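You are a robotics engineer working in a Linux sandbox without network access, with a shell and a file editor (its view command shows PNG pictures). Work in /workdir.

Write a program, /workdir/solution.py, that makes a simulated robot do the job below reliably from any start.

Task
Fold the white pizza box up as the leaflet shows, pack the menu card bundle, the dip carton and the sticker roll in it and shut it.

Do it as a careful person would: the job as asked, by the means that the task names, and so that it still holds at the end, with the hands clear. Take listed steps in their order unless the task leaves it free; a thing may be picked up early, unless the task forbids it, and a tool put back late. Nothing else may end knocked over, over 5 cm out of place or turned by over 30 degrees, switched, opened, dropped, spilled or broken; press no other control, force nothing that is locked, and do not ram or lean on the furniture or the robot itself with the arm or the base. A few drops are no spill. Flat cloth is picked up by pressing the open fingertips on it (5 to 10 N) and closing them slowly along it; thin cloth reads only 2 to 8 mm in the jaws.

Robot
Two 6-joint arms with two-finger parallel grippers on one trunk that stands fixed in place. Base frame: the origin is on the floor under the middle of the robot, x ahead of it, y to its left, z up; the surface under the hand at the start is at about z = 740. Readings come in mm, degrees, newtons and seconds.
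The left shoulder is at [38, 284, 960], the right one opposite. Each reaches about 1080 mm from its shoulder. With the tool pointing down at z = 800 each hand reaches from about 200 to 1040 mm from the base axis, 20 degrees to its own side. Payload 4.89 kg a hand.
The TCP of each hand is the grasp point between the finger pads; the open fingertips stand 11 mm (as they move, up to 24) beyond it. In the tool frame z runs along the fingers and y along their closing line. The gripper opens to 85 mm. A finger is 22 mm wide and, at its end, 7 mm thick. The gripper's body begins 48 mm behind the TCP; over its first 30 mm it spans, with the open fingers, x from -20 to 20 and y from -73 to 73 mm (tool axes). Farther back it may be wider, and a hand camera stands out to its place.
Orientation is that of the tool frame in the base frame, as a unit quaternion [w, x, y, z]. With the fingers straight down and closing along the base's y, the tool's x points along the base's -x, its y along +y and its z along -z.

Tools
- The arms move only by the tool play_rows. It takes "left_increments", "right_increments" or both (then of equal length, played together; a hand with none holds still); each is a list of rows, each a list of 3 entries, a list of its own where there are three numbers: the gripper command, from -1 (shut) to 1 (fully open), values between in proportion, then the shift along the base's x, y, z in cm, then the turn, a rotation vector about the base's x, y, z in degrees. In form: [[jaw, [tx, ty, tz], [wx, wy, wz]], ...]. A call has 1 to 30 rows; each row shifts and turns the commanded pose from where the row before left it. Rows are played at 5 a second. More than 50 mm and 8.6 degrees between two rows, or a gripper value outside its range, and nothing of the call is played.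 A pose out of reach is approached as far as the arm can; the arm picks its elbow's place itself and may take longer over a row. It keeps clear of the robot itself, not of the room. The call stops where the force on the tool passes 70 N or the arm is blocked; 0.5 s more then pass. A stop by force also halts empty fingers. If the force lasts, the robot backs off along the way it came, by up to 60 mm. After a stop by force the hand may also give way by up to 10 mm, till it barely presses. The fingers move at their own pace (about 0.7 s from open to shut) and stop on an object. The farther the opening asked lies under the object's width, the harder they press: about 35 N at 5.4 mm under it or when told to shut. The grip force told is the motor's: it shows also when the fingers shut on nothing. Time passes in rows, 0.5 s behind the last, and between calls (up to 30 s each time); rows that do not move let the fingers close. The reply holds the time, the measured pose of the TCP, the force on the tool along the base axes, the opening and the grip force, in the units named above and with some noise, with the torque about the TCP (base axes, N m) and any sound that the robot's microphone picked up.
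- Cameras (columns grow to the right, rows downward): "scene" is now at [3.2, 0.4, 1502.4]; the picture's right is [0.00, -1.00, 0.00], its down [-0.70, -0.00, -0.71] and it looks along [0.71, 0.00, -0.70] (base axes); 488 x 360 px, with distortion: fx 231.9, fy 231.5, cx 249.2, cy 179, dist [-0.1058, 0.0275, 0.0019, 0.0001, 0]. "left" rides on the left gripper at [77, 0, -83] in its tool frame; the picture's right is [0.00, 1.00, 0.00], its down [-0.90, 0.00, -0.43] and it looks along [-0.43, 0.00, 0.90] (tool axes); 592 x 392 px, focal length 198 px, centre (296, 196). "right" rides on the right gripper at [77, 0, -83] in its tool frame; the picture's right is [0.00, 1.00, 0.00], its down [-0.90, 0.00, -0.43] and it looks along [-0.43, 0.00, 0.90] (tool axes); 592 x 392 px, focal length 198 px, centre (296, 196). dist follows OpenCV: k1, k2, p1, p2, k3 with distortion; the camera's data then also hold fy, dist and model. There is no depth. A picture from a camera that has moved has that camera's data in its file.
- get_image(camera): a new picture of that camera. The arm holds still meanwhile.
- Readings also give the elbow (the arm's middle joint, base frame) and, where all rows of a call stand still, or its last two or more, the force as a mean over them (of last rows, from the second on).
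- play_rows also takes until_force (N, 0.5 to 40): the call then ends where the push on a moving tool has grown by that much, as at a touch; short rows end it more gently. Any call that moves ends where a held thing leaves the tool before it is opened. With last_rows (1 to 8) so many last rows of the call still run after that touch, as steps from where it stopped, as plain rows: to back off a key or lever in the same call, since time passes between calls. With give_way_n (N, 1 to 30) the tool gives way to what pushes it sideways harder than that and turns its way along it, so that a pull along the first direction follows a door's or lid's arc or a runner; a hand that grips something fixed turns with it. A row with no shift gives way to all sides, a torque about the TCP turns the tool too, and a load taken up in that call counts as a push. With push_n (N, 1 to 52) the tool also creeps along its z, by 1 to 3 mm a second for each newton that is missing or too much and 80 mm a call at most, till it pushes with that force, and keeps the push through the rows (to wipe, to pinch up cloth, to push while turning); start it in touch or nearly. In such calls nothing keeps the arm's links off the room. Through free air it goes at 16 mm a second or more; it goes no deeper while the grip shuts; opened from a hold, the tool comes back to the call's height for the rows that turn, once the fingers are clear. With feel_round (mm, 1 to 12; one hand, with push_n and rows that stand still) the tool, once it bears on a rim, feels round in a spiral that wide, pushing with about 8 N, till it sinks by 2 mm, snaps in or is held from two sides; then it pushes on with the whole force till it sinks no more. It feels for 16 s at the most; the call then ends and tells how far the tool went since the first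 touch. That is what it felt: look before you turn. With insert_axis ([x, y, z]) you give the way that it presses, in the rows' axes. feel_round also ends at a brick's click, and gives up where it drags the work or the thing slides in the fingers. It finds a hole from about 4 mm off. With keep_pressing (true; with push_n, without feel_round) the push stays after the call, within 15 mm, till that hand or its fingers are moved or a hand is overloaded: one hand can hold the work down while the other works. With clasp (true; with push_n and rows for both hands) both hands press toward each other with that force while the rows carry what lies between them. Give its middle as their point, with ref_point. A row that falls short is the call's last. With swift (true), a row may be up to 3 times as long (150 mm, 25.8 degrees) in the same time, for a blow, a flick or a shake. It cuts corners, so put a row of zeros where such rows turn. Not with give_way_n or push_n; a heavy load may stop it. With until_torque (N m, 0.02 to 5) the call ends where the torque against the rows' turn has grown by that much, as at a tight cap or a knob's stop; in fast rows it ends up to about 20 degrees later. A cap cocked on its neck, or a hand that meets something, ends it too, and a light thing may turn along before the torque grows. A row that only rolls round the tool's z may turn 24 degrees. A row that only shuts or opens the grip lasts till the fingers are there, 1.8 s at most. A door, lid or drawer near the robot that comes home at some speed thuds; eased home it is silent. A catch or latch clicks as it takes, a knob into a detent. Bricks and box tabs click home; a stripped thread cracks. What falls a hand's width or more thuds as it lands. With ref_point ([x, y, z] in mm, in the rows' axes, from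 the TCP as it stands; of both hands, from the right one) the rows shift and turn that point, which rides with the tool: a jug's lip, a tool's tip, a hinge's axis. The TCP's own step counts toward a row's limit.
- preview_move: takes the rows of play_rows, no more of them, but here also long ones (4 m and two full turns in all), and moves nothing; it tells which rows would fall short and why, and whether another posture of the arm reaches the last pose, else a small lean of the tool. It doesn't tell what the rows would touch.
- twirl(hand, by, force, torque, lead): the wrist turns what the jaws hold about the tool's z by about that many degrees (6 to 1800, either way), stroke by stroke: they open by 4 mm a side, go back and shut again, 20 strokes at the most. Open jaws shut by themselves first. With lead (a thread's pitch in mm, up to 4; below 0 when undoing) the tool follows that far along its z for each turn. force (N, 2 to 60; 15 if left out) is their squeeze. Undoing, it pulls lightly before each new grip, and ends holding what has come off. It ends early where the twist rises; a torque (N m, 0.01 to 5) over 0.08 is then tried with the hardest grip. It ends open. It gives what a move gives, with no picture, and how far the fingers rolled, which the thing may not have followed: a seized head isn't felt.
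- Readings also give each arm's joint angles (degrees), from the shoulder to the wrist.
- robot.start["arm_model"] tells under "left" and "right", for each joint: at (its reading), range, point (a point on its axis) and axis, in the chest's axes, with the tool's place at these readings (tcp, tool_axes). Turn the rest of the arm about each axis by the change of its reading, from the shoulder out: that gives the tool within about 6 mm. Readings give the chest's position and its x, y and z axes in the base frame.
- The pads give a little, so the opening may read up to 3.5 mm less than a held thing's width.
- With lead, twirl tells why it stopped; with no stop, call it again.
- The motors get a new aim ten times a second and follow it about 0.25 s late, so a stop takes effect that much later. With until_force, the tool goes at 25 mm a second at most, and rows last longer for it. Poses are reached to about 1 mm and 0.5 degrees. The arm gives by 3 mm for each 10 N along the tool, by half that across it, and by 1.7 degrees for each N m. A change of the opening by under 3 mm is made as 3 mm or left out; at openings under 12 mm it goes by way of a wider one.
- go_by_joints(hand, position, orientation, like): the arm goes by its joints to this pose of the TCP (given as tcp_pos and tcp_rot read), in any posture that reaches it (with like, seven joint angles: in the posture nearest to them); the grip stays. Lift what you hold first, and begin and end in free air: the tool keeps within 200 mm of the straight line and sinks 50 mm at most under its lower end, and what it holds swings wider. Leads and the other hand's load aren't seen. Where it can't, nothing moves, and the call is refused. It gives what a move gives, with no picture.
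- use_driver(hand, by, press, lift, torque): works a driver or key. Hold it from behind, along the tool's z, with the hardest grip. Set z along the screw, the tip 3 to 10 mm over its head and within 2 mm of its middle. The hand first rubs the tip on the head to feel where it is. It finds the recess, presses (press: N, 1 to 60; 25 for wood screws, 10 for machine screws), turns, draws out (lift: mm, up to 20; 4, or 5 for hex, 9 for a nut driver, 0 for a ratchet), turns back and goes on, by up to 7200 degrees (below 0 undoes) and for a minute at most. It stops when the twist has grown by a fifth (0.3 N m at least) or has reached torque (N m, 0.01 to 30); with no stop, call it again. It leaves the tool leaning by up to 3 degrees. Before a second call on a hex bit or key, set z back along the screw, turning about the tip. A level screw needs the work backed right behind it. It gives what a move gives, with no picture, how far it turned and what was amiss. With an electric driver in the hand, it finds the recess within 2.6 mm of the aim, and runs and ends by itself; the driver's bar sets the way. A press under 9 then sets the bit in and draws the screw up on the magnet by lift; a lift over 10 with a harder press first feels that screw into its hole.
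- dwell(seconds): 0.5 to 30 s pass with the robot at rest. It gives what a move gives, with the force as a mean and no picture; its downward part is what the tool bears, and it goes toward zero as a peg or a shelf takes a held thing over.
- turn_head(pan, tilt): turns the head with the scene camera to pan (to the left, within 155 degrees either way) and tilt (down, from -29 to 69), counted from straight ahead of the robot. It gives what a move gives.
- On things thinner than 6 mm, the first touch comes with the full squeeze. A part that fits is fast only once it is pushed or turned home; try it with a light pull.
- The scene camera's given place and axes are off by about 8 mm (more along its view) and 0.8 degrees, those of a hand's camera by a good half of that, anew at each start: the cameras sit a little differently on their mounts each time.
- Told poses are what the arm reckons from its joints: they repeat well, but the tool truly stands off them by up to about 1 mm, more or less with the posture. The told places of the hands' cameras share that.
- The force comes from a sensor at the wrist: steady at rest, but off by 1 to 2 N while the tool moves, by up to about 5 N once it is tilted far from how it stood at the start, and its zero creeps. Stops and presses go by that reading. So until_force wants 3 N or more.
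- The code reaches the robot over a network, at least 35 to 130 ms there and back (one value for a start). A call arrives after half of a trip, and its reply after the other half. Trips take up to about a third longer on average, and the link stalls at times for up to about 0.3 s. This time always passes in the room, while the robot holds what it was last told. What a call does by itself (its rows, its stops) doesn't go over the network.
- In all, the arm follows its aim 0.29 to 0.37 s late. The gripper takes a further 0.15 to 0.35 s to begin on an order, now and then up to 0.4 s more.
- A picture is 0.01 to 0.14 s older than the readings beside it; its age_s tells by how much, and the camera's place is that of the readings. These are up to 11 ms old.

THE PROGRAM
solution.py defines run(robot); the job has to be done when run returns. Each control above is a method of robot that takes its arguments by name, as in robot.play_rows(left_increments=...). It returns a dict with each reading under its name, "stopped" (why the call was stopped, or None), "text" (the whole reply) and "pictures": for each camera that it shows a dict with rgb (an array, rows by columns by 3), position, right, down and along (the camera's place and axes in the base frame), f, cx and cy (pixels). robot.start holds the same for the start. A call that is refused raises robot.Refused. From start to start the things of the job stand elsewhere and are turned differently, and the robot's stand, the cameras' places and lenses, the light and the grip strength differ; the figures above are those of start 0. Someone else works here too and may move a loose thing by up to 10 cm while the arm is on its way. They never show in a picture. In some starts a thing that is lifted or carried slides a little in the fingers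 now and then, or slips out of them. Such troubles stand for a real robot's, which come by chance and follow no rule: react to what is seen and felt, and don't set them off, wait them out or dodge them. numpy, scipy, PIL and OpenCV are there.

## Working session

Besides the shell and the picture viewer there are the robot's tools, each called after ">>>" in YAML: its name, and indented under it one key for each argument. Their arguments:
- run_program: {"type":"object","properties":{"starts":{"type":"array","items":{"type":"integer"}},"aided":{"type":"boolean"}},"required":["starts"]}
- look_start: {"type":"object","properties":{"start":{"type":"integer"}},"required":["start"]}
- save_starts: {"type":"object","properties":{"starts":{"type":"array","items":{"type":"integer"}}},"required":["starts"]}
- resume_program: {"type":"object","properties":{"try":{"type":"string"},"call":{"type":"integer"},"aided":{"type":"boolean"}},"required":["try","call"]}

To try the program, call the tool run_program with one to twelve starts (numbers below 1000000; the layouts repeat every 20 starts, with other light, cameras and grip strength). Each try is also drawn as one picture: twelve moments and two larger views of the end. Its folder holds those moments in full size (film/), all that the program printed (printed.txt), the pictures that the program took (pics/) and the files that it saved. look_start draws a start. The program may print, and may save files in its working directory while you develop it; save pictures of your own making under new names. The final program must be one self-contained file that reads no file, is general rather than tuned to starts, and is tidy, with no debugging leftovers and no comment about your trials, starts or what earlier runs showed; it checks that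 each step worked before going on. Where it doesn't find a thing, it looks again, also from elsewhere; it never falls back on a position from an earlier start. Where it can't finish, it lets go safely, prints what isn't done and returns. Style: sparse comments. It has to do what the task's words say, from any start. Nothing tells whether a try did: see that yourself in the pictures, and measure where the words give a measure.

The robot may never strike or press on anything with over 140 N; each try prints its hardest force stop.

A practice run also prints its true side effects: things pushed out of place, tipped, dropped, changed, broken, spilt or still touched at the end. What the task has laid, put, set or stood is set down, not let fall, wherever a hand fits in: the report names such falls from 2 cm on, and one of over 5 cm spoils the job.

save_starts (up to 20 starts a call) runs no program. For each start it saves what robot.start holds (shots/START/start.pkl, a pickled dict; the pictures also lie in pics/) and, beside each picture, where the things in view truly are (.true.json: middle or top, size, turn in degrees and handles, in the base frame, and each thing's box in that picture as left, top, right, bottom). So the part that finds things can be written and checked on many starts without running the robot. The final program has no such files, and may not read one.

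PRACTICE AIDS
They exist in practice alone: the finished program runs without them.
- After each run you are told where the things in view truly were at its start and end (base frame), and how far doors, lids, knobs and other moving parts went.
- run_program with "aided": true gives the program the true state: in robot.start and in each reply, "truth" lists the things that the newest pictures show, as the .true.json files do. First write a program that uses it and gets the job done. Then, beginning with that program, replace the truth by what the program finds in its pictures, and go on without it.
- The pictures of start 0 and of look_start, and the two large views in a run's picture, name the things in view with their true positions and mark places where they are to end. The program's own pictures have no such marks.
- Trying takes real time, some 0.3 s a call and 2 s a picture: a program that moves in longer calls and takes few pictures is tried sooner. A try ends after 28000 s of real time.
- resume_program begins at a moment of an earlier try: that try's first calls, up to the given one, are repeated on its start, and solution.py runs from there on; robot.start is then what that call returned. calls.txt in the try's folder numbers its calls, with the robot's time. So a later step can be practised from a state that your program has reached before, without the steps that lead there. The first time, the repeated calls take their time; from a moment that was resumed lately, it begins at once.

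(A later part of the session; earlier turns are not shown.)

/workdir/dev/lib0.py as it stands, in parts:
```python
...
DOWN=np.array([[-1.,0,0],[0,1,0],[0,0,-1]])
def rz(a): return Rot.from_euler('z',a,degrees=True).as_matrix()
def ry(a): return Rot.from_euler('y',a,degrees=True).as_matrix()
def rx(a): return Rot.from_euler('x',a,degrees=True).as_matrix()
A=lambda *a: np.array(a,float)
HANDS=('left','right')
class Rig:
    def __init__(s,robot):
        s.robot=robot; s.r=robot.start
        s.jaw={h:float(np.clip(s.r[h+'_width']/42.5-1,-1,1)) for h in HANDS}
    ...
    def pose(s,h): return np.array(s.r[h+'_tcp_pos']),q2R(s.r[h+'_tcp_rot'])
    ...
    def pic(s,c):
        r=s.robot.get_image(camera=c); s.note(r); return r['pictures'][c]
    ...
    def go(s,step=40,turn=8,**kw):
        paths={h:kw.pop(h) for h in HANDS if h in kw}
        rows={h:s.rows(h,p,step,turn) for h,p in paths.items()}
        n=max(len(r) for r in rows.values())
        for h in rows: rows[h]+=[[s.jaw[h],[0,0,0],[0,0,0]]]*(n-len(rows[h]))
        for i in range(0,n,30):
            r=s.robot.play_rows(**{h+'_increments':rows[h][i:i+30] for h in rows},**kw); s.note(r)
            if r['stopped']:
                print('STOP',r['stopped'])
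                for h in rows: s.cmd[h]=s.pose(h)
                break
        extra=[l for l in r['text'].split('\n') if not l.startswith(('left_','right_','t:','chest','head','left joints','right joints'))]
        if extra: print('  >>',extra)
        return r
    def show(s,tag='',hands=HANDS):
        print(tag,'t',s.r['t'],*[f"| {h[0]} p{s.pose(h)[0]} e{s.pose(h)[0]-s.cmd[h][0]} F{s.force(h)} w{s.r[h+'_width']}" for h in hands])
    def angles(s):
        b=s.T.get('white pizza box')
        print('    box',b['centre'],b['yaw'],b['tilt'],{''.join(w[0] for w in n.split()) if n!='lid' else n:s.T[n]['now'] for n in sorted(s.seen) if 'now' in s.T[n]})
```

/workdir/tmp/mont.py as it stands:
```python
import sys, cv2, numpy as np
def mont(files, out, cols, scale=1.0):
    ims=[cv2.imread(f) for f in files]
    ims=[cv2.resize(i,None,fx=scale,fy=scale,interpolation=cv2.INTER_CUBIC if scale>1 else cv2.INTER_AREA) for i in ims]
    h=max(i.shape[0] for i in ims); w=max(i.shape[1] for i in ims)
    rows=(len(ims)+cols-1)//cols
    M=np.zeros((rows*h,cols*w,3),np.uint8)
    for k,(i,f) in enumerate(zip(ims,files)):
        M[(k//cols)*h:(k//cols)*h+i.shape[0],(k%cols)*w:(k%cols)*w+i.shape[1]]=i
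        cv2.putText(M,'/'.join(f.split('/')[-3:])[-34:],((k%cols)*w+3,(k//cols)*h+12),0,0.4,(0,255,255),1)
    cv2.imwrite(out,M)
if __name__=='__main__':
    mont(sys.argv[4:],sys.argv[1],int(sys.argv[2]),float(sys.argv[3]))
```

```bash
cd /workdir; grep -v "^  >>\|^STOP" runs/003_start3/printed.txt | head -42; python3 tmp/mont.py tmp/a.png 2 1.3 $(ls runs/003_start3/pics/*left.png | tail -4)
```

```text
a t 5.5 | l p[ 519.9  200.1 1040.6] e[-0.1  0.1  0.6] F[ 1.3  0.6 -2.5] w85.3 | r p[519.9 -59.9 949.9] e[-0.1  0.1 -0.1] F[-0.1 -0.3  0.1] w85.3
 t 8.6 | l p[ 520.   200.1 1040.7] e[0.  0.1 0.7] F[ 1.3  0.7 -2.5] w85.3 | r p[520.  -59.9 949.8] e[ 0.   0.1 -0.2] F[ 0.3  0.  -0.1] w85.3
 t 11.3 | l p[ 520.   200.1 1040.7] e[0.  0.1 0.7] F[ 1.4  0.4 -2.7] w85.3 | r p[520.  -59.9 949.7] e[ 0.   0.1 -0.3] F[ 0.1  0.2 -0.2] w0.0
 t 14.5 | l p[ 520.   200.1 1040.7] e[0.  0.1 0.7] F[ 1.3  0.  -2.5] w85.3 | r p[519.9 -60.  949.7] e[-0.1  0.  -0.3] F[-0.1 -0.2 -0.2] w0.0
above t 21.8 | r p[ 559.9 -269.9  770.3] e[-0.1  0.1  0.3] F[-0.3  0.6  0.4] w0.0
touch t 24.2 | r p[ 560.  -269.9  764.5] e[0. 0. 0.] F[0.1 0.1 0.9] w0.0
still t 25.5 | r p[ 560.  -269.9  764.5] e[0. 0. 0.] F[ 0.2 -0.3  0.2] w0.0
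press t 26.4 | r p[ 560.  -269.9  764.5] e[0. 0. 3.] F[-2.  -0.3  8. ] w0.0
still t 27.6 | r p[ 560.  -269.9  764.5] e[0. 0. 3.] F[-2.  -0.5  7.7] w0.0
up t 28.5 | r p[ 559.9 -269.7  784.5] e[-0.1  0.2  0. ] F[ 0.3  0.2 -0.2] w0.0
above t 31.1 | r p[ 559.9 -269.9  769.8] e[-0.1  0.1 -0.2] F[-0.1  0.2  0. ] w20.8
touch t 33.3 | r p[ 559.9 -270.   764.6] e[0. 0. 0.] F[ 0.  -0.2  0.4] w20.8
still t 34.6 | r p[ 559.9 -270.   764.6] e[0. 0. 0.] F[ 0.  -0.1  0.6] w20.8
press t 35.5 | r p[ 559.9 -270.   764.5] e[0.  0.  2.9] F[-2.2 -0.6  8.2] w20.8
still t 36.7 | r p[ 559.8 -270.   764.5] e[-0.1  0.   2.9] F[-2.3 -0.6  8. ] w20.8
up t 37.6 | r p[ 559.9 -269.9  784.4] e[ 0.   0.1 -0.2] F[-0.2 -0.1 -0.6] w20.8
above t 40.2 | r p[ 560.3 -269.9  769.8] e[ 0.3  0.1 -0.2] F[0.1 0.2 0.2] w42.9
touch t 42.8 | r p[ 560.1 -269.8  762.8] e[0. 0. 0.] F[-0.3 -0.1  0.7] w42.9
still t 44.1 | r p[ 560.1 -269.8  762.8] e[0. 0. 0.] F[-0.2  0.2  0.1] w42.9
press t 45.0 | r p[ 560.1 -269.7  762.8] e[0.  0.1 3. ] F[-2.5 -0.1  7.5] w43.2
still t 46.3 | r p[ 560.1 -269.7  762.8] e[0.  0.1 3. ] F[-2.4 -0.3  7.4] w43.2
up t 47.1 | r p[ 560.  -270.   782.4] e[-0.1 -0.2 -0.4] F[ 0.4 -0.3 -0.5] w42.9
above t 49.7 | r p[ 560.  -270.   770.1] e[0.  0.  0.1] F[-0.1  0.2 -0.1] w64.0
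touch t 53.0 | r p[ 560.2 -269.8  758.6] e[0. 0. 0.] F[-0.3  0.2  0.6] w64.0
still t 54.4 | r p[ 560.2 -269.8  758.6] e[0. 0. 0.] F[-0.2  0.1  0.4] w64.0
press t 55.3 | r p[ 560.2 -269.7  758.4] e[0.  0.1 2.8] F[-2.3 -0.2  7.3] w64.5
still t 56.5 | r p[ 560.2 -269.7  758.4] e[0.  0.1 2.8] F[-2.4 -0.1  7.6] w64.5
up t 57.4 | r p[ 559.8 -270.   778.4] e[-0.4 -0.2 -0.2] F[-0.4  0.  -0.5] w64.0
above t 60.0 | r p[ 560.2 -270.5  769.9] e[ 0.2 -0.5 -0.1] F[0.1 0.1 0.3] w84.8
touch t 64.7 | r p[ 560.2 -270.2  751.5] e[0. 0. 0.] F[-0.5  0.4  0.5] w84.8
still t 65.9 | r p[ 560.3 -270.2  751.5] e[0.1 0.  0. ] F[-0.1  0.3  0.2] w84.8
press t 66.8 | r p[ 560.3 -270.1  751.3] e[0.1 0.1 2.8] F[-1.9  0.1  7.3] w85.6
still t 68.1 | r p[ 560.3 -270.1  751.3] e[0.1 0.1 2.8] F[-2.   0.3  7.2] w85.6
up t 69.0 | r p[ 559.5 -270.3  771.5] e[-0.7 -0.1  0. ] F[ 0.1  0.1 -0.6] w84.8
t: 64.7
left_tcp_pos: [560.0, 329.8, 999.6]
left_tcp_rot: [-0.001, -0.001, 1.0, 0.003]
left_force: [-0.5, -0.1, -0.5]
left_wrist_torque: [0.01, -0.08, 0.0]
left_width: 85.3
left_finger_force: 0.2
left_joint angles: [-4.9, 3.4, 0.0, 107.9, 111.2, 90.3, -4.9]
```

View /workdir/tmp/a.png

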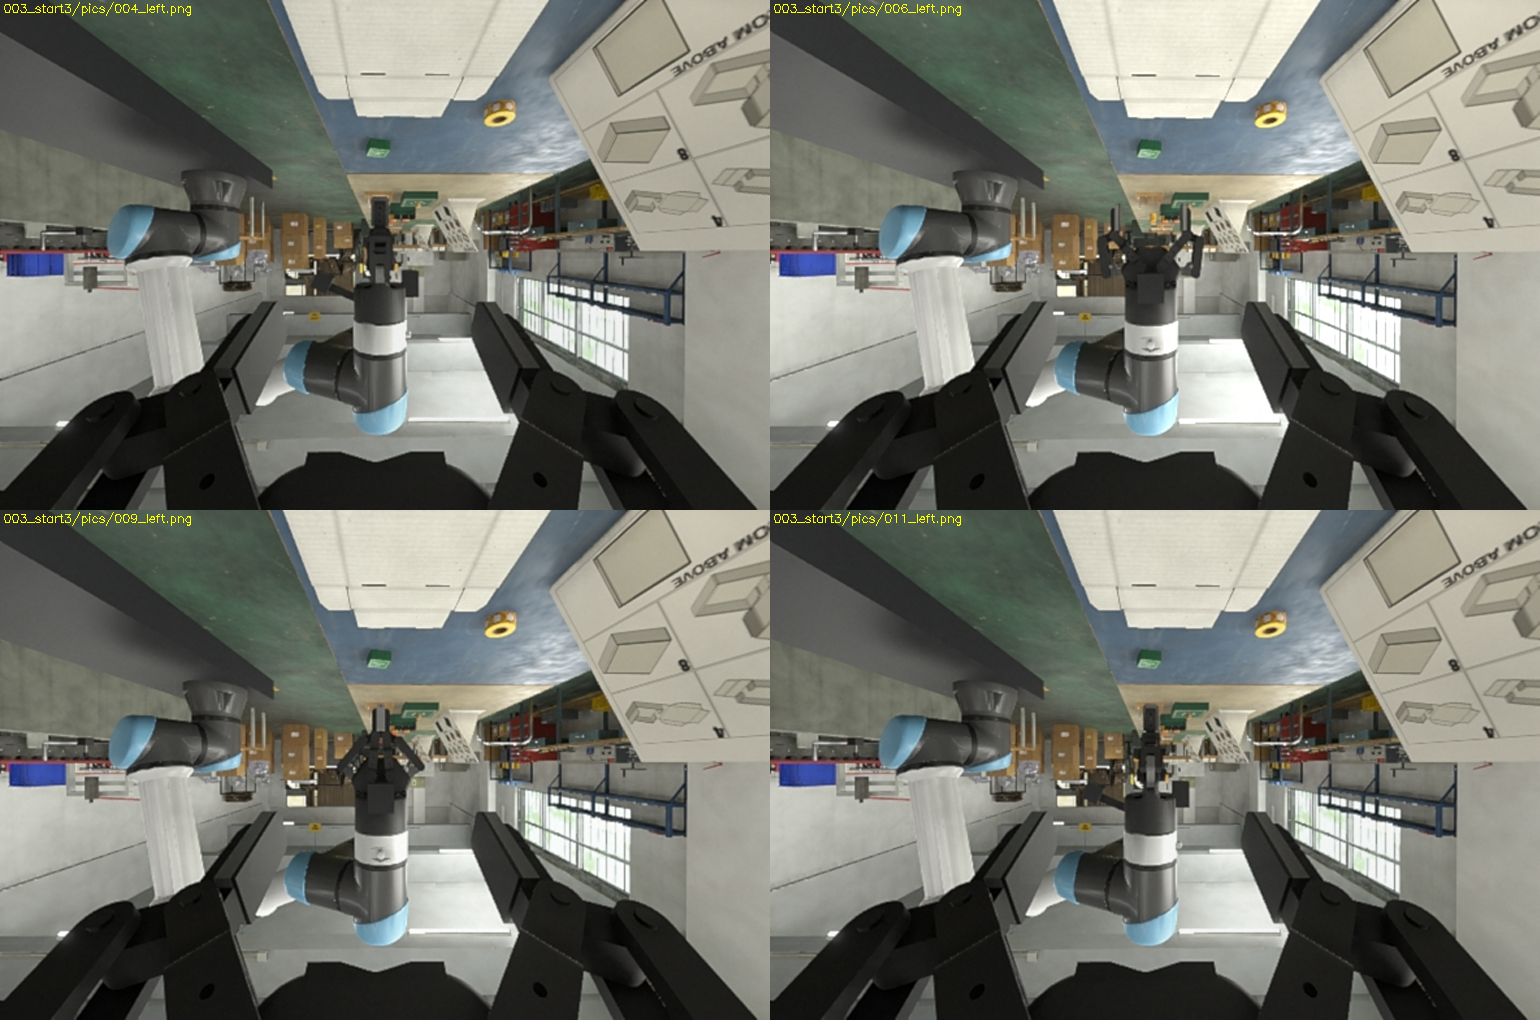

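```bash
cd /workdir; python3 - <<'E'
import cv2, numpy as np, json
def ortho(n,s=3):
    im=cv2.imread(f'runs/003_start3/pics/{n:03d}_left.png'); c=json.load(open(f'runs/003_start3/pics/{n:03d}_left.json'))
    Z,X=np.meshgrid(np.arange(260,-40,-1/s),np.arange(-115,85,1/s),indexing='ij')
    P=np.stack([X+520,np.full_like(X,-60),Z+950],-1)-c['position']
    d=P@c['along']; u=P@c['right']/d*c['f']+c['cx']; v=P@c['down']/d*c['f']+c['cy']
    o=cv2.remap(im,u.astype('f4'),v.astype('f4'),cv2.INTER_CUBIC)
    o=(255*(o/255.)**0.6).astype('u1')
    for z in range(-20,260,20):
        cv2.line(o,(0,(260-z)*s),(12,(260-z)*s),(0,0,255),1); cv2.putText(o,str(z),(14,(260-z)*s+4),0,0.4,(0,0,255))
    for x in range(-100,85,20):
        cv2.line(o,((x+115)*s,300*s-12),((x+115)*s,300*s),(0,0,255),1); cv2.putText(o,str(x),((x+115)*s-10,300*s-15),0,0.4,(0,0,255))
    return o
cv2.imwrite('tmp/b.png',np.hstack([ortho(6),ortho(9),ortho(11)]))
E
```

```text
(no output)
```

View /workdir/tmp/b.png

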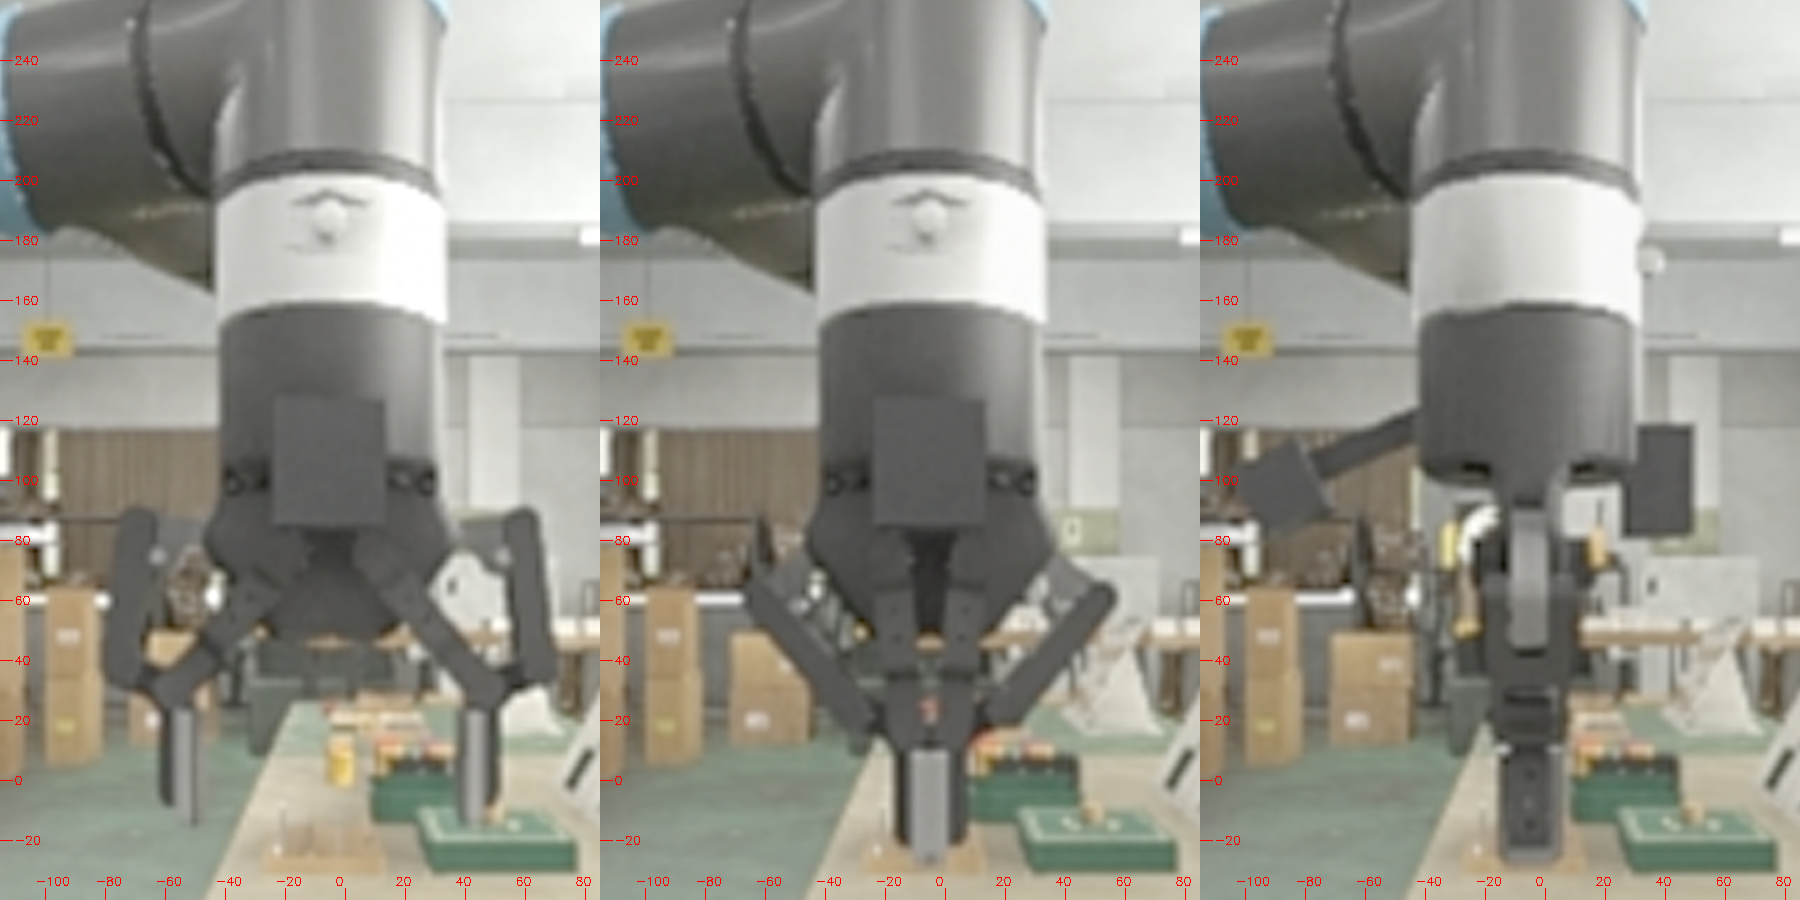

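```bash
cd /workdir; python3 - <<'E'
s=open('dev/lib0.py').read()
s=s.replace("print('STOP',r['stopped'])","print('STOP',r['stopped'][:90])").replace("'left joints','right joints')","'left joints','right joints','stopped')")
open('dev/lib0.py','w').write(s)
E
cat > dev/e2.py <<'E'
def run(robot):
    g=Rig(robot)
    O=A(557.3,6.5,0)
    def at(p,R,off=(0,0,24.5)): return (O+A(*p)-R@A(*off),R,-1)
    RL=rx(-25)@DOWN
    RR=DOWN
    g.go(left=[at((0,55,850),RL),at((0,55,760),RL)],right=[at((-150,-30,900),RR),at((-150,-30,760),RR,(-11,0,24.5))])
    g.go(left=[at((0,55,735),RL)],until_force=5); g.show('hold')
    g.go(left=[(g.cmd['left'][0]-[0,0,5],RL)]); g.show('hold')
    off=(-11,0,24.5)
    g.go(right=[at((-147,-30,740.5),RR,off)]); g.show('down')
    g.go(right=[at((-135,-30,740.5),RR,off)],step=1,until_force=3); g.show('touch')
    e=(g.pose('right')[0]+RR@A(*off)-O); print('edge',e)
    g.pic('right'); g.angles()
    L=53.5
    def P(a,r=L,t=1.0): 
        a=np.radians(a); return (e[0]+L-(r*np.cos(a)+t*np.sin(a)),-30,741.5+r*np.sin(a)-t*np.cos(a))
    g.go(right=[at(P(0,L-0.8),RR,off)]); g.show('pre',['right'])
    for a in range(10,61,10):
        g.go(right=[at(P(b,L-0.8),RR,off) for b in (a-7.5,a-5,a-2.5,a)]); g.show(a,['right']); g.angles()
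    g.pic('right')
    g.go(right=[at(P(60,L+8),RR,off)]); g.show('rel',['right']); g.angles()
    robot.dwell(seconds=3); g.pic('right'); g.angles(); g.pic('scene'); g.angles()
E
cat dev/lib0.py dev/e2.py > solution.py
```

```text
(no output)
```

>>> run_program:
  starts: [3]
  aided: true

```text
start 3: the program ran to its end; ended at 24 s after 18 calls; force stops 0; side effects: pizza is still touched; picture: runs/004_start3/film.png
truly, at the start (base frame, mm): white pizza box middle [557.0, 7.0, 741.0], turned 0.0 degrees; menu card bundle middle [640.0, 438.0, 749.0], turned -67.0 degrees; white pizza box inside top [557.0, 8.0, 743.0], turned 0.0 degrees; dip carton middle [514.0, -328.0, 752.0], turned -14.0 degrees; sticker roll middle [740.0, -170.0, 751.0], turned 114.0 degrees; white pizza box inner wall middle [557.0, -171.0, 741.0], turned to -0.0 degrees (shut 90.0, open 0.0); white pizza box wall top middle [557.0, -141.0, 741.0], turned to -0.0 degrees (shut 90.0, open 0.0); white pizza box front wall middle [557.0, -112.0, 741.0], turned to -0.0 degrees (shut 90.0, open 0.0); white pizza box left front ear middle [444.0, -110.0, 741.0], turned to -0.0 degrees (shut 90.0, open 0.0); white pizza box right front ear middle [670.0, -111.0, 741.0], turned to -0.0 degrees (shut 90.0, open 0.0); white pizza box right lid wing middle [661.0, 241.0, 741.0], turned to 0.0 degrees (shut 90.0, open 0.0); white pizza box lid middle [558.0, 238.0, 741.0], turned to 0.0 degrees (shut 90.0, open 0.0); white pizza box lid flap middle [559.0, 346.0, 741.0], turned to 0.0 degrees (shut 90.0, open 0.0); white pizza box right back ear middle [671.0, 124.0, 741.0], turned to 0.0 degrees (shut 90.0, open 0.0); leaflet middle [879.0, 122.0, 873.0], turned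 -92.0 degrees; white pizza box back wall middle [558.0, 125.0, 741.0], turned to -0.0 degrees (shut 90.0, open 0.0)
truly, at the end (base frame, mm): white pizza box middle [558.0, 7.0, 741.0], turned 0.0 degrees; menu card bundle middle [640.0, 438.0, 749.0], turned -67.0 degrees; white pizza box inside top [558.0, 9.0, 743.0], turned 0.0 degrees; dip carton middle [514.0, -328.0, 752.0], turned -14.0 degrees; sticker roll middle [740.0, -170.0, 751.0], turned 114.0 degrees; white pizza box back wall middle [558.0, 125.0, 741.0], turned to 0.0 degrees (shut 90.0, open 0.0); white pizza box left side middle [445.0, 7.0, 742.0], turned to 0.7 degrees (shut 90.0, open 0.0); white pizza box left front ear middle [445.0, -111.0, 742.0], turned to 0.0 degrees (shut 90.0, open 0.0); white pizza box left back ear middle [445.0, 125.0, 742.0], turned to 0.0 degrees (shut 90.0, open 0.0); white pizza box right back ear middle [671.0, 124.0, 742.0], turned to 0.0 degrees (shut 90.0, open 0.0); white pizza box right side middle [671.0, 7.0, 742.0], turned to 0.0 degrees (shut 90.0, open 0.0); white pizza box lid middle [558.0, 238.0, 741.0], turned to -0.0 degrees (shut 90.0, open 0.0); white pizza box front wall middle [558.0, -111.0, 742.0], turned to 0.0 degrees (shut 90.0, open 0.0); white pizza box wall top middle [558.0, -141.0, 742.0], turned to -0.0 degrees (shut 90.0, open 0.0); white pizza box left lid wing middle [456.0, 242.0, 742.0], turned to 0.0 degrees (shut 90.0, open 0.0); white pizza box right lid wing middle [661.0, 241.0, 741.0], turned to 0.0 degrees (shut 90.0, open 0.0)
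truly, parts that move: white pizza box inner wall turns from 90 (shut) to 0 (open) degrees: -0 at the start, -0 to -0 on the way, -0 at the end; white pizza box wall top turns from 90 (shut) to 0 (open) degrees: -0 at the start, -0 to -0 on the way, -0 at the end; white pizza box front wall turns from 90 (shut) to 0 (open) degrees: -0 at the start, -0 to -0 on the way, 0 at the end; white pizza box left front ear turns from 90 (shut) to 0 (open) degrees: -0 at the start, -0 to -0 on the way, 0 at the end; white pizza box right front ear turns from 90 (shut) to 0 (open) degrees: -0 at the start, -0 to -0 on the way, -0 at the end; white pizza box right lid wing turns from 90 (shut) to 0 (open) degrees: 0 at the start, 0 to 0 on the way, 0 at the end; white pizza box lid turns from 90 (shut) to 0 (open) degrees: 0 at the start, 0 to 0 on the way, -0 at the end; white pizza box lid flap turns from 90 (shut) to 0 (open) degrees: 0 at the start, 0 to 0 on the way, 0 at the end
topped in row 12 (right hand): the force on the tool changed by as much as was asked; the
touch t 9.5 | l p[557.6  71.9 766. ] e[0.4 0.1 4.9] F[ 1.4 -1.   2.1] w0.0 | r p[407.9 -23.4 765.3] e[0. 0. 0.] F[-0.2 -0.1 -0.3] w0.0
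edge [-138.4  -29.9  740.8]
    box [558.0, 7.0, 741.0] 0.0 0 {'bw': 0.0, 'fw': 0.0, 'lbe': 0.0, 'lfe': 0.0, 'llw': 0.0, 'ls': 0.0, 'lid': -0.0, 'rbe': 0.0, 'rlw': 0.0, 'rs': 0.0, 'wt': -0.0}
pre t 10.4 | r p[408.5 -23.2 765.3] e[-0.2  0.3  0.3] F[-1.8  0.1  0. ] w0.0
10 t 11.9 | r p[409.6 -23.5 774.1] e[ 0.3  0.  -0.1] F[-0.2  0.  -0.4] w0.0
    box [558.0, 7.0, 741.0] 0.0 0 {'bw': 0.0, 'fw': 0.0, 'lbe': 0.0, 'lfe': 0.0, 'llw': 0.0, 'ls': 0.7, 'lid': -0.0, 'rbe': 0.0, 'rlw': 0.0, 'rs': 0.0, 'wt': -0.0}
20 t 13.4 | r p[411.4 -23.3 782.7] e[-0.1  0.2 -0.4] F[-0.1 -0.2 -0.3] w0.0
    box [558.0, 7.0, 741.0] 0.0 0 {'bw': 0.0, 'fw': 0.0, 'lbe': 0.0, 'lfe': 0.0, 'llw': 0.0, 'ls': 0.7, 'lid': -0.0, 'rbe': 0.0, 'rlw': 0.0, 'rs': 0.0, 'wt': -0.0}
30 t 14.9 | r p[415.2 -23.3 791.6] e[-0.1  0.2  0.1] F[ 0.   0.1 -0.1] w0.0
    box [558.0, 7.0, 741.0] 0.0 0 {'bw': 0.0, 'fw': 0.0, 'lbe': 0.0, 'lfe': 0.0, 'llw': 0.0, 'ls': 0.7, 'lid': -0.0, 'rbe': 0.0, 'rlw': 0.0, 'rs': 0.0, 'wt': -0.0}
40 t 16.4 | r p[420.5 -23.4 799. ] e[ 0.1  0.1 -0.1] F[-0.2  0.  -0.5] w0.0
    box [558.0, 7.0, 741.0] 0.0 0 {'bw': 0.0, 'fw': 0.0, 'lbe': 0.0, 'lfe': 0.0, 'llw': 0.0, 'ls': 0.7, 'lid': -0.0, 'rbe': 0.0, 'rlw': 0.0, 'rs': 0.0, 'wt': -0.0}
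50 t 17.8 | r p[426.9 -23.  805.9] e[0.1 0.5 0.2] F[-0.3 -0.1 -0.6] w0.0
    box [558.0, 7.0, 741.0] 0.0 0 {'bw': 0.0, 'fw': 0.0, 'lbe': 0.0, 'lfe': 0.0, 'llw': 0.0, 'ls': 0.7, 'lid': -0.0, 'rbe': 0.0, 'rlw': 0.0, 'rs': 0.0, 'wt': -0.0}
60 t 19.3 | r p[434.1 -23.2 811. ] e[-0.1  0.3 -0.1] F[-0.2 -0.1 -0.1] w0.0
    box [558.0, 7.0, 741.0] 0.0 0 {'bw': 0.0, 'fw': 0.0, 'lbe': 0.0, 'lfe': 0.0, 'llw': 0.0, 'ls': 0.7, 'lid': -0.0, 'rbe': 0.0, 'rlw': 0.0, 'rs': 0.0, 'wt': -0.0}
rel t 20.2 | r p[429.9 -23.6 818.8] e[ 0.1 -0.1  0. ] F[ 0.3  0.1 -0.2] w0.0
    box [558.0, 7.0, 741.0] 0.0 0 {'bw': 0.0, 'fw': 0.0, 'lbe': 0.0, 'lfe': 0.0, 'llw': 0.0, 'ls': 0.7, 'lid': -0.0, 'rbe': 0.0, 'rlw': 0.0, 'rs': 0.0, 'wt': -0.0}
    box [558.0, 7.0, 741.0] 0.0 0 {'bw': 0.0, 'fw': 0.0, 'lbe': 0.0, 'lfe': 0.0, 'llw': 0.0, 'ls': 0.7, 'lid': -0.0, 'rbe': 0.0, 'rlw': 0.0, 'rs': 0.0, 'wt': -0.0}
    box [558.0, 7.0, 741.0] 0.0 0 {'bw': 0.0, 'fw': 0.0, 'lbe': 0.0, 'lfe': 0.0, 'llw': 0.0, 'ls': 0.7, 'lid': -0.0, 'rbe': 0.0, 'rlw': 0.0, 'rs': 0.0, 'wt': -0.0}
```

```bash
cd /workdir; cat $(ls -d runs/* | tail -1)/printed.txt | cut -c1-230
```

```text
STOP stopped in row 1 (left hand): the force on the tool changed by as much as was asked; the c
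hold t 4.7 | l p[557.2  71.8 766.1] e[0. 0. 0.] F[ 0.6 -1.4  1.9] w0.0 | r p[395.9 -23.5 784.5] e[-0.4  0.   0. ] F[-0.2  0.1  0.2] w0.0
hold t 5.6 | l p[557.2  71.6 765.2] e[ 0.  -0.2  4.1] F[-2.  -0.3 10.8] w0.0 | r p[395.7 -23.5 784.6] e[-0.6  0.   0.1] F[-0.4  0.5  0. ] w0.0
down t 6.5 | l p[557.2  71.6 765.2] e[ 0.  -0.2  4.1] F[-2.4 -0.8 10.8] w0.0 | r p[398.8 -23.  765. ] e[-0.5  0.5  0. ] F[-0.2 -0.3  0. ] w0.0
STOP stopped in row 12 (right hand): the force on the tool changed by as much as was asked; the
touch t 9.5 | l p[557.6  71.9 766. ] e[0.4 0.1 4.9] F[ 1.4 -1.   2.1] w0.0 | r p[407.9 -23.4 765.3] e[0. 0. 0.] F[-0.2 -0.1 -0.3] w0.0
edge [-138.4  -29.9  740.8]
    box [558.0, 7.0, 741.0] 0.0 0 {'bw': 0.0, 'fw': 0.0, 'lbe': 0.0, 'lfe': 0.0, 'llw': 0.0, 'ls': 0.0, 'lid': -0.0, 'rbe': 0.0, 'rlw': 0.0, 'rs': 0.0, 'wt': -0.0}
pre t 10.4 | r p[408.5 -23.2 765.3] e[-0.2  0.3  0.3] F[-1.8  0.1  0. ] w0.0
10 t 11.9 | r p[409.6 -23.5 774.1] e[ 0.3  0.  -0.1] F[-0.2  0.  -0.4] w0.0
    box [558.0, 7.0, 741.0] 0.0 0 {'bw': 0.0, 'fw': 0.0, 'lbe': 0.0, 'lfe': 0.0, 'llw': 0.0, 'ls': 0.7, 'lid': -0.0, 'rbe': 0.0, 'rlw': 0.0, 'rs': 0.0, 'wt': -0.0}
20 t 13.4 | r p[411.4 -23.3 782.7] e[-0.1  0.2 -0.4] F[-0.1 -0.2 -0.3] w0.0
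    box [558.0, 7.0, 741.0] 0.0 0 {'bw': 0.0, 'fw': 0.0, 'lbe': 0.0, 'lfe': 0.0, 'llw': 0.0, 'ls': 0.7, 'lid': -0.0, 'rbe': 0.0, 'rlw': 0.0, 'rs': 0.0, 'wt': -0.0}
30 t 14.9 | r p[415.2 -23.3 791.6] e[-0.1  0.2  0.1] F[ 0.   0.1 -0.1] w0.0
    box [558.0, 7.0, 741.0] 0.0 0 {'bw': 0.0, 'fw': 0.0, 'lbe': 0.0, 'lfe': 0.0, 'llw': 0.0, 'ls': 0.7, 'lid': -0.0, 'rbe': 0.0, 'rlw': 0.0, 'rs': 0.0, 'wt': -0.0}
40 t 16.4 | r p[420.5 -23.4 799. ] e[ 0.1  0.1 -0.1] F[-0.2  0.  -0.5] w0.0
    box [558.0, 7.0, 741.0] 0.0 0 {'bw': 0.0, 'fw': 0.0, 'lbe': 0.0, 'lfe': 0.0, 'llw': 0.0, 'ls': 0.7, 'lid': -0.0, 'rbe': 0.0, 'rlw': 0.0, 'rs': 0.0, 'wt': -0.0}
50 t 17.8 | r p[426.9 -23.  805.9] e[0.1 0.5 0.2] F[-0.3 -0.1 -0.6] w0.0
    box [558.0, 7.0, 741.0] 0.0 0 {'bw': 0.0, 'fw': 0.0, 'lbe': 0.0, 'lfe': 0.0, 'llw': 0.0, 'ls': 0.7, 'lid': -0.0, 'rbe': 0.0, 'rlw': 0.0, 'rs': 0.0, 'wt': -0.0}
60 t 19.3 | r p[434.1 -23.2 811. ] e[-0.1  0.3 -0.1] F[-0.2 -0.1 -0.1] w0.0
    box [558.0, 7.0, 741.0] 0.0 0 {'bw': 0.0, 'fw': 0.0, 'lbe': 0.0, 'lfe': 0.0, 'llw': 0.0, 'ls': 0.7, 'lid': -0.0, 'rbe': 0.0, 'rlw': 0.0, 'rs': 0.0, 'wt': -0.0}
rel t 20.2 | r p[429.9 -23.6 818.8] e[ 0.1 -0.1  0. ] F[ 0.3  0.1 -0.2] w0.0
    box [558.0, 7.0, 741.0] 0.0 0 {'bw': 0.0, 'fw': 0.0, 'lbe': 0.0, 'lfe': 0.0, 'llw': 0.0, 'ls': 0.7, 'lid': -0.0, 'rbe': 0.0, 'rlw': 0.0, 'rs': 0.0, 'wt': -0.0}
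    box [558.0, 7.0, 741.0] 0.0 0 {'bw': 0.0, 'fw': 0.0, 'lbe': 0.0, 'lfe': 0.0, 'llw': 0.0, 'ls': 0.7, 'lid': -0.0, 'rbe': 0.0, 'rlw': 0.0, 'rs': 0.0, 'wt': -0.0}
    box [558.0, 7.0, 741.0] 0.0 0 {'bw': 0.0, 'fw': 0.0, 'lbe': 0.0, 'lfe': 0.0, 'llw': 0.0, 'ls': 0.7, 'lid': -0.0, 'rbe': 0.0, 'rlw': 0.0, 'rs': 0.0, 'wt': -0.0}
```

```bash
cd /workdir; python3 - <<'E'
s=open('dev/lib0.py').read()
s=s.replace("HANDS=('left','right')","""HANDS=('left','right')
import builtins
def print(*a):
    with open('log.txt','a') as f: builtins.print(*a,file=f)""")
s=s.replace("""    def angles(s):
        b=s.T.get('white pizza box')
        print('    box',b['centre'],b['yaw'],b['tilt'],{''.join(w[0] for w in n.split()) if n!='lid' else n:s.T[n]['now'] for n in sorted(s.seen) if 'now' in s.T[n]})""",
"""    def ang(s):
        b=s.T.get('white pizza box')
        return ' '.join(['box',*[str(int(v)) for v in b['centre']],str(b['yaw']),str(b['tilt'])]+[(''.join(w[0] for w in n.split()) if n!='lid' else n)+'=%.0f'%s.T[n]['now'] for n in sorted(s.seen) if abs(s.T[n].get('now',0))>0.6])
    def angles(s): print('    ',s.ang())""")
s=s.replace("""for h in hands])""","""for h in hands],'|',s.ang())""")
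open('dev/lib0.py','w').write(s)
E
cat > dev/e2.py <<'E'
def run(robot):
    g=Rig(robot)
    O=A(557.3,6.5,0)
    def at(p,R,off=(0,0,24.5)): return (O+A(*p)-R@A(*off),R,-1)
    RL=rx(-20)@DOWN
    RR=DOWN
    g.go(left=[at((0,55,850),RL),at((0,55,760),RL)],right=[at((-150,-30,900),RR),at((-150,-30,760),RR,(-11,0,24.5))])
    g.go(left=[at((0,55,735),RL)],until_force=5); g.show('hold')
    g.go(left=[g.cmd['left']]*5,push_n=25,keep_pressing=True); g.show('hold')
    off=(-11,0,24.5)
    g.go(right=[at((-147,-30,740.5),RR,off)]); g.show('down')
    g.go(right=[at((-135,-30,740.5),RR,off)],step=1,until_force=3); g.show('touch')
    e=(g.pose('right')[0]+RR@A(*off)-O); print('edge',e)
    g.pic('right'); g.angles()
    L=53.5
    def P(a,r=L,t=1.0): 
        a=np.radians(a); return (e[0]+L-(r*np.cos(a)+t*np.sin(a)),-30,741.5+r*np.sin(a)-t*np.cos(a))
    d=1.5
    g.go(right=[at(P(0,L-d),RR,off)]); g.show('pre')
    for a in range(10,61,10):
        g.go(right=[at(P(b,L-d),RR,off) for b in (a-7.5,a-5,a-2.5,a)]); g.show(a,['right'])
    g.pic('right')
    g.go(right=[at(P(60,L+8),RR,off)]); g.show('rel',['right'])
    robot.dwell(seconds=3); g.pic('right'); g.angles()
E
cat dev/lib0.py dev/e2.py > solution.py; cat > dev/last <<'E'
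#!/bin/bash
d=$(ls -d /workdir/runs/* | tail -1); echo $d; cat $(find $d -name log.txt) | cut -c1-260
E
chmod +x dev/last
```

```text
(no output)
```

>>> run_program:
  starts: [3]
  aided: true

```text
start 3: the program ran to its end; ended at 25 s after 17 calls; force stops 0; side effects: pizza is still touched; picture: runs/005_start3/film.png
truly, at the start (base frame, mm): white pizza box middle [557.0, 7.0, 741.0], turned 0.0 degrees; menu card bundle middle [640.0, 438.0, 749.0], turned -67.0 degrees; white pizza box inside top [557.0, 8.0, 743.0], turned 0.0 degrees; dip carton middle [514.0, -328.0, 752.0], turned -14.0 degrees; sticker roll middle [740.0, -170.0, 751.0], turned 114.0 degrees; white pizza box inner wall middle [557.0, -171.0, 741.0], turned to -0.0 degrees (shut 90.0, open 0.0); white pizza box wall top middle [557.0, -141.0, 741.0], turned to -0.0 degrees (shut 90.0, open 0.0); white pizza box front wall middle [557.0, -112.0, 741.0], turned to -0.0 degrees (shut 90.0, open 0.0); white pizza box left front ear middle [444.0, -110.0, 741.0], turned to -0.0 degrees (shut 90.0, open 0.0); white pizza box right front ear middle [670.0, -111.0, 741.0], turned to -0.0 degrees (shut 90.0, open 0.0); white pizza box right lid wing middle [661.0, 241.0, 741.0], turned to 0.0 degrees (shut 90.0, open 0.0); white pizza box lid middle [558.0, 238.0, 741.0], turned to 0.0 degrees (shut 90.0, open 0.0); white pizza box lid flap middle [559.0, 346.0, 741.0], turned to 0.0 degrees (shut 90.0, open 0.0); white pizza box right back ear middle [671.0, 124.0, 741.0], turned to 0.0 degrees (shut 90.0, open 0.0); leaflet middle [879.0, 122.0, 873.0], turned -92.0 degrees; white pizza box back wall middle [558.0, 125.0, 741.0], turned to -0.0 degrees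 (shut 90.0, open 0.0)
truly, at the end (base frame, mm): white pizza box middle [559.0, 4.0, 741.0], turned 0.0 degrees; menu card bundle middle [640.0, 438.0, 749.0], turned -67.0 degrees; white pizza box inside top [559.0, 6.0, 743.0], turned 0.0 degrees; dip carton middle [514.0, -328.0, 752.0], turned -14.0 degrees; sticker roll middle [740.0, -170.0, 751.0], turned 114.0 degrees; white pizza box back wall middle [560.0, 122.0, 742.0], turned to 0.0 degrees (shut 90.0, open 0.0); white pizza box left side middle [446.0, 5.0, 742.0], turned to 1.1 degrees (shut 90.0, open 0.0); white pizza box left front ear middle [446.0, -113.0, 742.0], turned to 0.0 degrees (shut 90.0, open 0.0); white pizza box left back ear middle [447.0, 122.0, 742.0], turned to 0.0 degrees (shut 90.0, open 0.0); white pizza box right back ear middle [673.0, 121.0, 742.0], turned to 0.0 degrees (shut 90.0, open 0.0); white pizza box right side middle [672.0, 4.0, 742.0], turned to 0.0 degrees (shut 90.0, open 0.0); white pizza box lid middle [560.0, 235.0, 742.0], turned to -0.0 degrees (shut 90.0, open 0.0); white pizza box front wall middle [559.0, -114.0, 741.0], turned to -0.0 degrees (shut 90.0, open 0.0); white pizza box wall top middle [559.0, -144.0, 741.0], turned to 0.0 degrees (shut 90.0, open 0.0); white pizza box left lid wing middle [458.0, 239.0, 742.0], turned to 0.0 degrees (shut 90.0, open 0.0); white pizza box right lid wing middle [663.0, 238.0, 742.0], turned to 0.0 degrees (shut 90.0, open 0.0)
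truly, parts that move: white pizza box inner wall turns from 90 (shut) to 0 (open) degrees: -0 at the start, -0 to -0 on the way, -0 at the end; white pizza box wall top turns from 90 (shut) to 0 (open) degrees: -0 at the start, -0 to -0 on the way, 0 at the end; white pizza box front wall turns from 90 (shut) to 0 (open) degrees: -0 at the start, -0 to -0 on the way, -0 at the end; white pizza box left front ear turns from 90 (shut) to 0 (open) degrees: -0 at the start, -0 to -0 on the way, 0 at the end; white pizza box right front ear turns from 90 (shut) to 0 (open) degrees: -0 at the start, -0 to -0 on the way, -0 at the end; white pizza box right lid wing turns from 90 (shut) to 0 (open) degrees: 0 at the start, 0 to 0 on the way, 0 at the end; white pizza box lid turns from 90 (shut) to 0 (open) degrees: 0 at the start, 0 to 0 on the way, -0 at the end; white pizza box lid flap turns from 90 (shut) to 0 (open) degrees: 0 at the start, 0 to 0 on the way, 0 at the end
```

```bash
cd /workdir; dev/last
```

```text
/workdir/runs/005_start3
STOP stopped in row 1 (left hand): the force on the tool changed by as much as was asked; the c
hold t 4.8 | l p[556.9  69.4 766.6] e[0. 0. 0.] F[ 0.5 -1.1  1.2] w0.0 | r p[396.  -23.5 784.6] e[-0.3  0.   0.1] F[-0.2  0.2  0. ] w0.0 | box 558 7 741 0.0 0
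hold t 6.4 | l p[557.7  67.7 765.4] e[ 0.8 -1.7 -1.2] F[-4.1  7.2 24.5] w0.0 | r p[395.6 -23.4 784.9] e[-0.7  0.1  0.4] F[-0.1  0.3  0. ] w0.0 | box 559 5 741 0.0 0
down t 7.3 | l p[557.7  67.6 765.4] e[ 0.8 -1.8 -1.2] F[-3.9  5.9 24.4] w0.0 | r p[398.7 -23.2 765.3] e[-0.6  0.3  0.3] F[-0.1  0.   0.1] w0.0 | box 559 5 741 0.0 0
STOP stopped in row 12 (right hand): the force on the tool changed by as much as was asked; the
touch t 10.5 | l p[557.9  67.4 765.4] e[ 1.  -2.  -1.2] F[-3.2  5.7 24.2] w0.0 | r p[408.7 -23.7 765.5] e[0. 0. 0.] F[-0.3  0.  -0.1] w0.0 | box 559 5 741 0.0 0
edge [-137.6  -30.2  741. ]
     box 559 5 741 0.0 0
pre t 11.4 | l p[558.   67.3 765.4] e[ 1.1 -2.1 -1.2] F[-2.6  5.3 24. ] w0.0 | r p[409.1 -23.4 765.1] e[-1.1  0.1  0.1] F[-4.3 -0.4  1.6] w0.0 | box 559 5 741 0.0 0
10 t 12.9 | r p[411.4 -23.4 774.2] e[0.6 0.1 0.2] F[-0.4 -0.1 -0.4] w0.0 | box 559 5 741 0.0 0 ls=1
20 t 14.3 | r p[413.1 -23.2 783.1] e[0.1 0.3 0.3] F[ 0.2 -0.2 -0.2] w0.0 | box 559 5 741 0.0 0 ls=1
30 t 15.8 | r p[417.1 -23.4 791.4] e[0.4 0.1 0.3] F[-0.3 -0.3  0. ] w0.0 | box 559 5 741 0.0 0 ls=1
40 t 17.3 | r p[421.6 -23.1 798.4] e[-0.1  0.4 -0.3] F[-0.3  0.1 -0.7] w0.0 | box 559 4 741 0.0 0 ls=1
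50 t 18.8 | r p[428.6 -23.2 805.1] e[ 0.6  0.3 -0.1] F[-0.4  0.2 -0.6] w0.0 | box 559 4 741 0.0 0 ls=1
60 t 20.3 | r p[435.6 -23.2 810.6] e[0.3 0.3 0.1] F[-0.2  0.1 -0.5] w0.0 | box 559 4 741 0.0 0 ls=1
rel t 21.2 | r p[431.1 -23.5 819.1] e[0.5 0.  0.3] F[-0.3  0.  -0.4] w0.0 | box 559 4 741 0.0 0 ls=1
     box 559 4 741 0.0 0 ls=1
```

```bash
cd /workdir; cat > dev/e2.py <<'E'
def run(robot):
    g=Rig(robot)
    O=A(557.3,6.5,0)
    def at(p,R,off=(0,0,24.5),j=-1): return (O+A(*p)-R@A(*off),R,j)
    RL=rx(-10)@DOWN
    g.go(left=[at((0,70,850),RL),at((0,70,760),RL)],right=[at((-150,-50,900),DOWN)])
    g.go(left=[at((0,70,735),RL)],until_force=3); g.show('hold')
    g.go(left=[g.cmd['left']]*5,push_n=35,keep_pressing=True,insert_axis=[0,0,-1]); g.show('hold')
    g.pic('right')
    for name,RR,off in [('side',DOWN,(-11,0,24.5)),('lead10',ry(-10)@DOWN,(-11,0,24.5)),('trail10',ry(10)@DOWN,(-11,0,24.5)),('back',rz(90)@DOWN,(0,-7,24.5))]:
        print(name)
        g.go(right=[at((-146,-50,770),RR,off),at((-146,-50,748),RR,off)])
        g.go(right=[at((-146,-50,735),RR,off)],step=1,until_force=3)
        e=(g.pose('right')[0]+RR@A(*off)-O); print('table',e)
        z=e[2]
        g.go(right=[at((-132,-50,z),RR,off)],step=1,until_force=4); 
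        e=(g.pose('right')[0]+RR@A(*off)-O); print('edge',e)
        g.go(right=[at((e[0]+2.5,-50,z),RR,off)]*2); g.show('pre',['right'])
        for dz in (1,2,3,4,6,8,11,14):
            g.go(right=[at((e[0]+2.5+dz*dz/107,-50,z+dz),RR,off)]*2); g.show(dz,['right']); print(g.T['left side']['now'])
        g.go(right=[at((-150,-50,z+14),RR,off)]); g.show('rel')
E
cat dev/lib0.py dev/e2.py > solution.py
```

```text
(no output)
```

>>> run_program:
  starts: [3]
  aided: true

```text
start 3: the program ran to its end; ended at 72 s after 56 calls; force stops 0; side effects: pizza is still touched; picture: runs/006_start3/film.png
truly, at the start (base frame, mm): white pizza box middle [557.0, 7.0, 741.0], turned 0.0 degrees; menu card bundle middle [640.0, 438.0, 749.0], turned -67.0 degrees; white pizza box inside top [557.0, 8.0, 743.0], turned 0.0 degrees; dip carton middle [514.0, -328.0, 752.0], turned -14.0 degrees; sticker roll middle [740.0, -170.0, 751.0], turned 114.0 degrees; white pizza box inner wall middle [557.0, -171.0, 741.0], turned to -0.0 degrees (shut 90.0, open 0.0); white pizza box wall top middle [557.0, -141.0, 741.0], turned to -0.0 degrees (shut 90.0, open 0.0); white pizza box front wall middle [557.0, -112.0, 741.0], turned to -0.0 degrees (shut 90.0, open 0.0); white pizza box left front ear middle [444.0, -110.0, 741.0], turned to -0.0 degrees (shut 90.0, open 0.0); white pizza box right front ear middle [670.0, -111.0, 741.0], turned to -0.0 degrees (shut 90.0, open 0.0); white pizza box right lid wing middle [661.0, 241.0, 741.0], turned to 0.0 degrees (shut 90.0, open 0.0); white pizza box lid middle [558.0, 238.0, 741.0], turned to 0.0 degrees (shut 90.0, open 0.0); white pizza box lid flap middle [559.0, 346.0, 741.0], turned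 to 0.0 degrees (shut 90.0, open 0.0); white pizza box right back ear middle [671.0, 124.0, 741.0], turned to 0.0 degrees (shut 90.0, open 0.0); leaflet middle [879.0, 122.0, 873.0], turned -92.0 degrees; white pizza box back wall middle [558.0, 125.0, 741.0], turned to -0.0 degrees (shut 90.0, open 0.0)
truly, at the end (base frame, mm): white pizza box middle [559.0, 6.0, 741.0], turned -1.0 degrees; menu card bundle middle [640.0, 438.0, 749.0], turned -67.0 degrees; white pizza box inside top [559.0, 8.0, 743.0], turned -1.0 degrees; dip carton middle [514.0, -328.0, 752.0], turned -14.0 degrees; sticker roll middle [740.0, -170.0, 751.0], turned 114.0 degrees; white pizza box back wall middle [560.0, 124.0, 741.0], turned to 0.0 degrees (shut 90.0, open 0.0); white pizza box left side middle [446.0, 7.0, 742.0], turned to 0.0 degrees (shut 90.0, open 0.0); white pizza box left front ear middle [445.0, -110.0, 742.0], turned to -0.0 degrees (shut 90.0, open 0.0); white pizza box left back ear middle [447.0, 125.0, 742.0], turned to 0.0 degrees (shut 90.0, open 0.0); white pizza box right back ear middle [673.0, 123.0, 742.0], turned to 0.0 degrees (shut 90.0, open 0.0); white pizza box right side middle [672.0, 5.0, 742.0], turned to 0.0 degrees (shut 90.0, open 0.0); white pizza box lid middle [561.0, 237.0, 741.0], turned to -0.0 degrees (shut 90.0, open 0.0); white pizza box front wall middle [558.0, -112.0, 742.0], turned to -0.0 degrees (shut 90.0, open 0.0); white pizza box wall top middle [558.0, -142.0, 741.0], turned to 0.0 degrees (shut 90.0, open 0.0); white pizza box left lid wing middle [458.0, 242.0, 741.0], turned to 0.0 degrees (shut 90.0, open 0.0); white pizza box right lid wing middle [664.0, 240.0, 741.0], turned to -0.0 degrees (shut 90.0, open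 0.0)
truly, parts that move: white pizza box inner wall turns from 90 (shut) to 0 (open) degrees: -0 at the start, -0 to -0 on the way, -0 at the end; white pizza box wall top turns from 90 (shut) to 0 (open) degrees: -0 at the start, -0 to -0 on the way, 0 at the end; white pizza box front wall turns from 90 (shut) to 0 (open) degrees: -0 at the start, -0 to -0 on the way, -0 at the end; white pizza box left front ear turns from 90 (shut) to 0 (open) degrees: -0 at the start, -0 to -0 on the way, -0 at the end; white pizza box right front ear turns from 90 (shut) to 0 (open) degrees: -0 at the start, -0 to -0 on the way, -0 at the end; white pizza box right lid wing turns from 90 (shut) to 0 (open) degrees: 0 at the start, 0 to 0 on the way, -0 at the end; white pizza box lid turns from 90 (shut) to 0 (open) degrees: 0 at the start, 0 to 0 on the way, -0 at the end; white pizza box lid flap turns from 90 (shut) to 0 (open) degrees: 0 at the start, 0 to 0 on the way, 0 at the end
```

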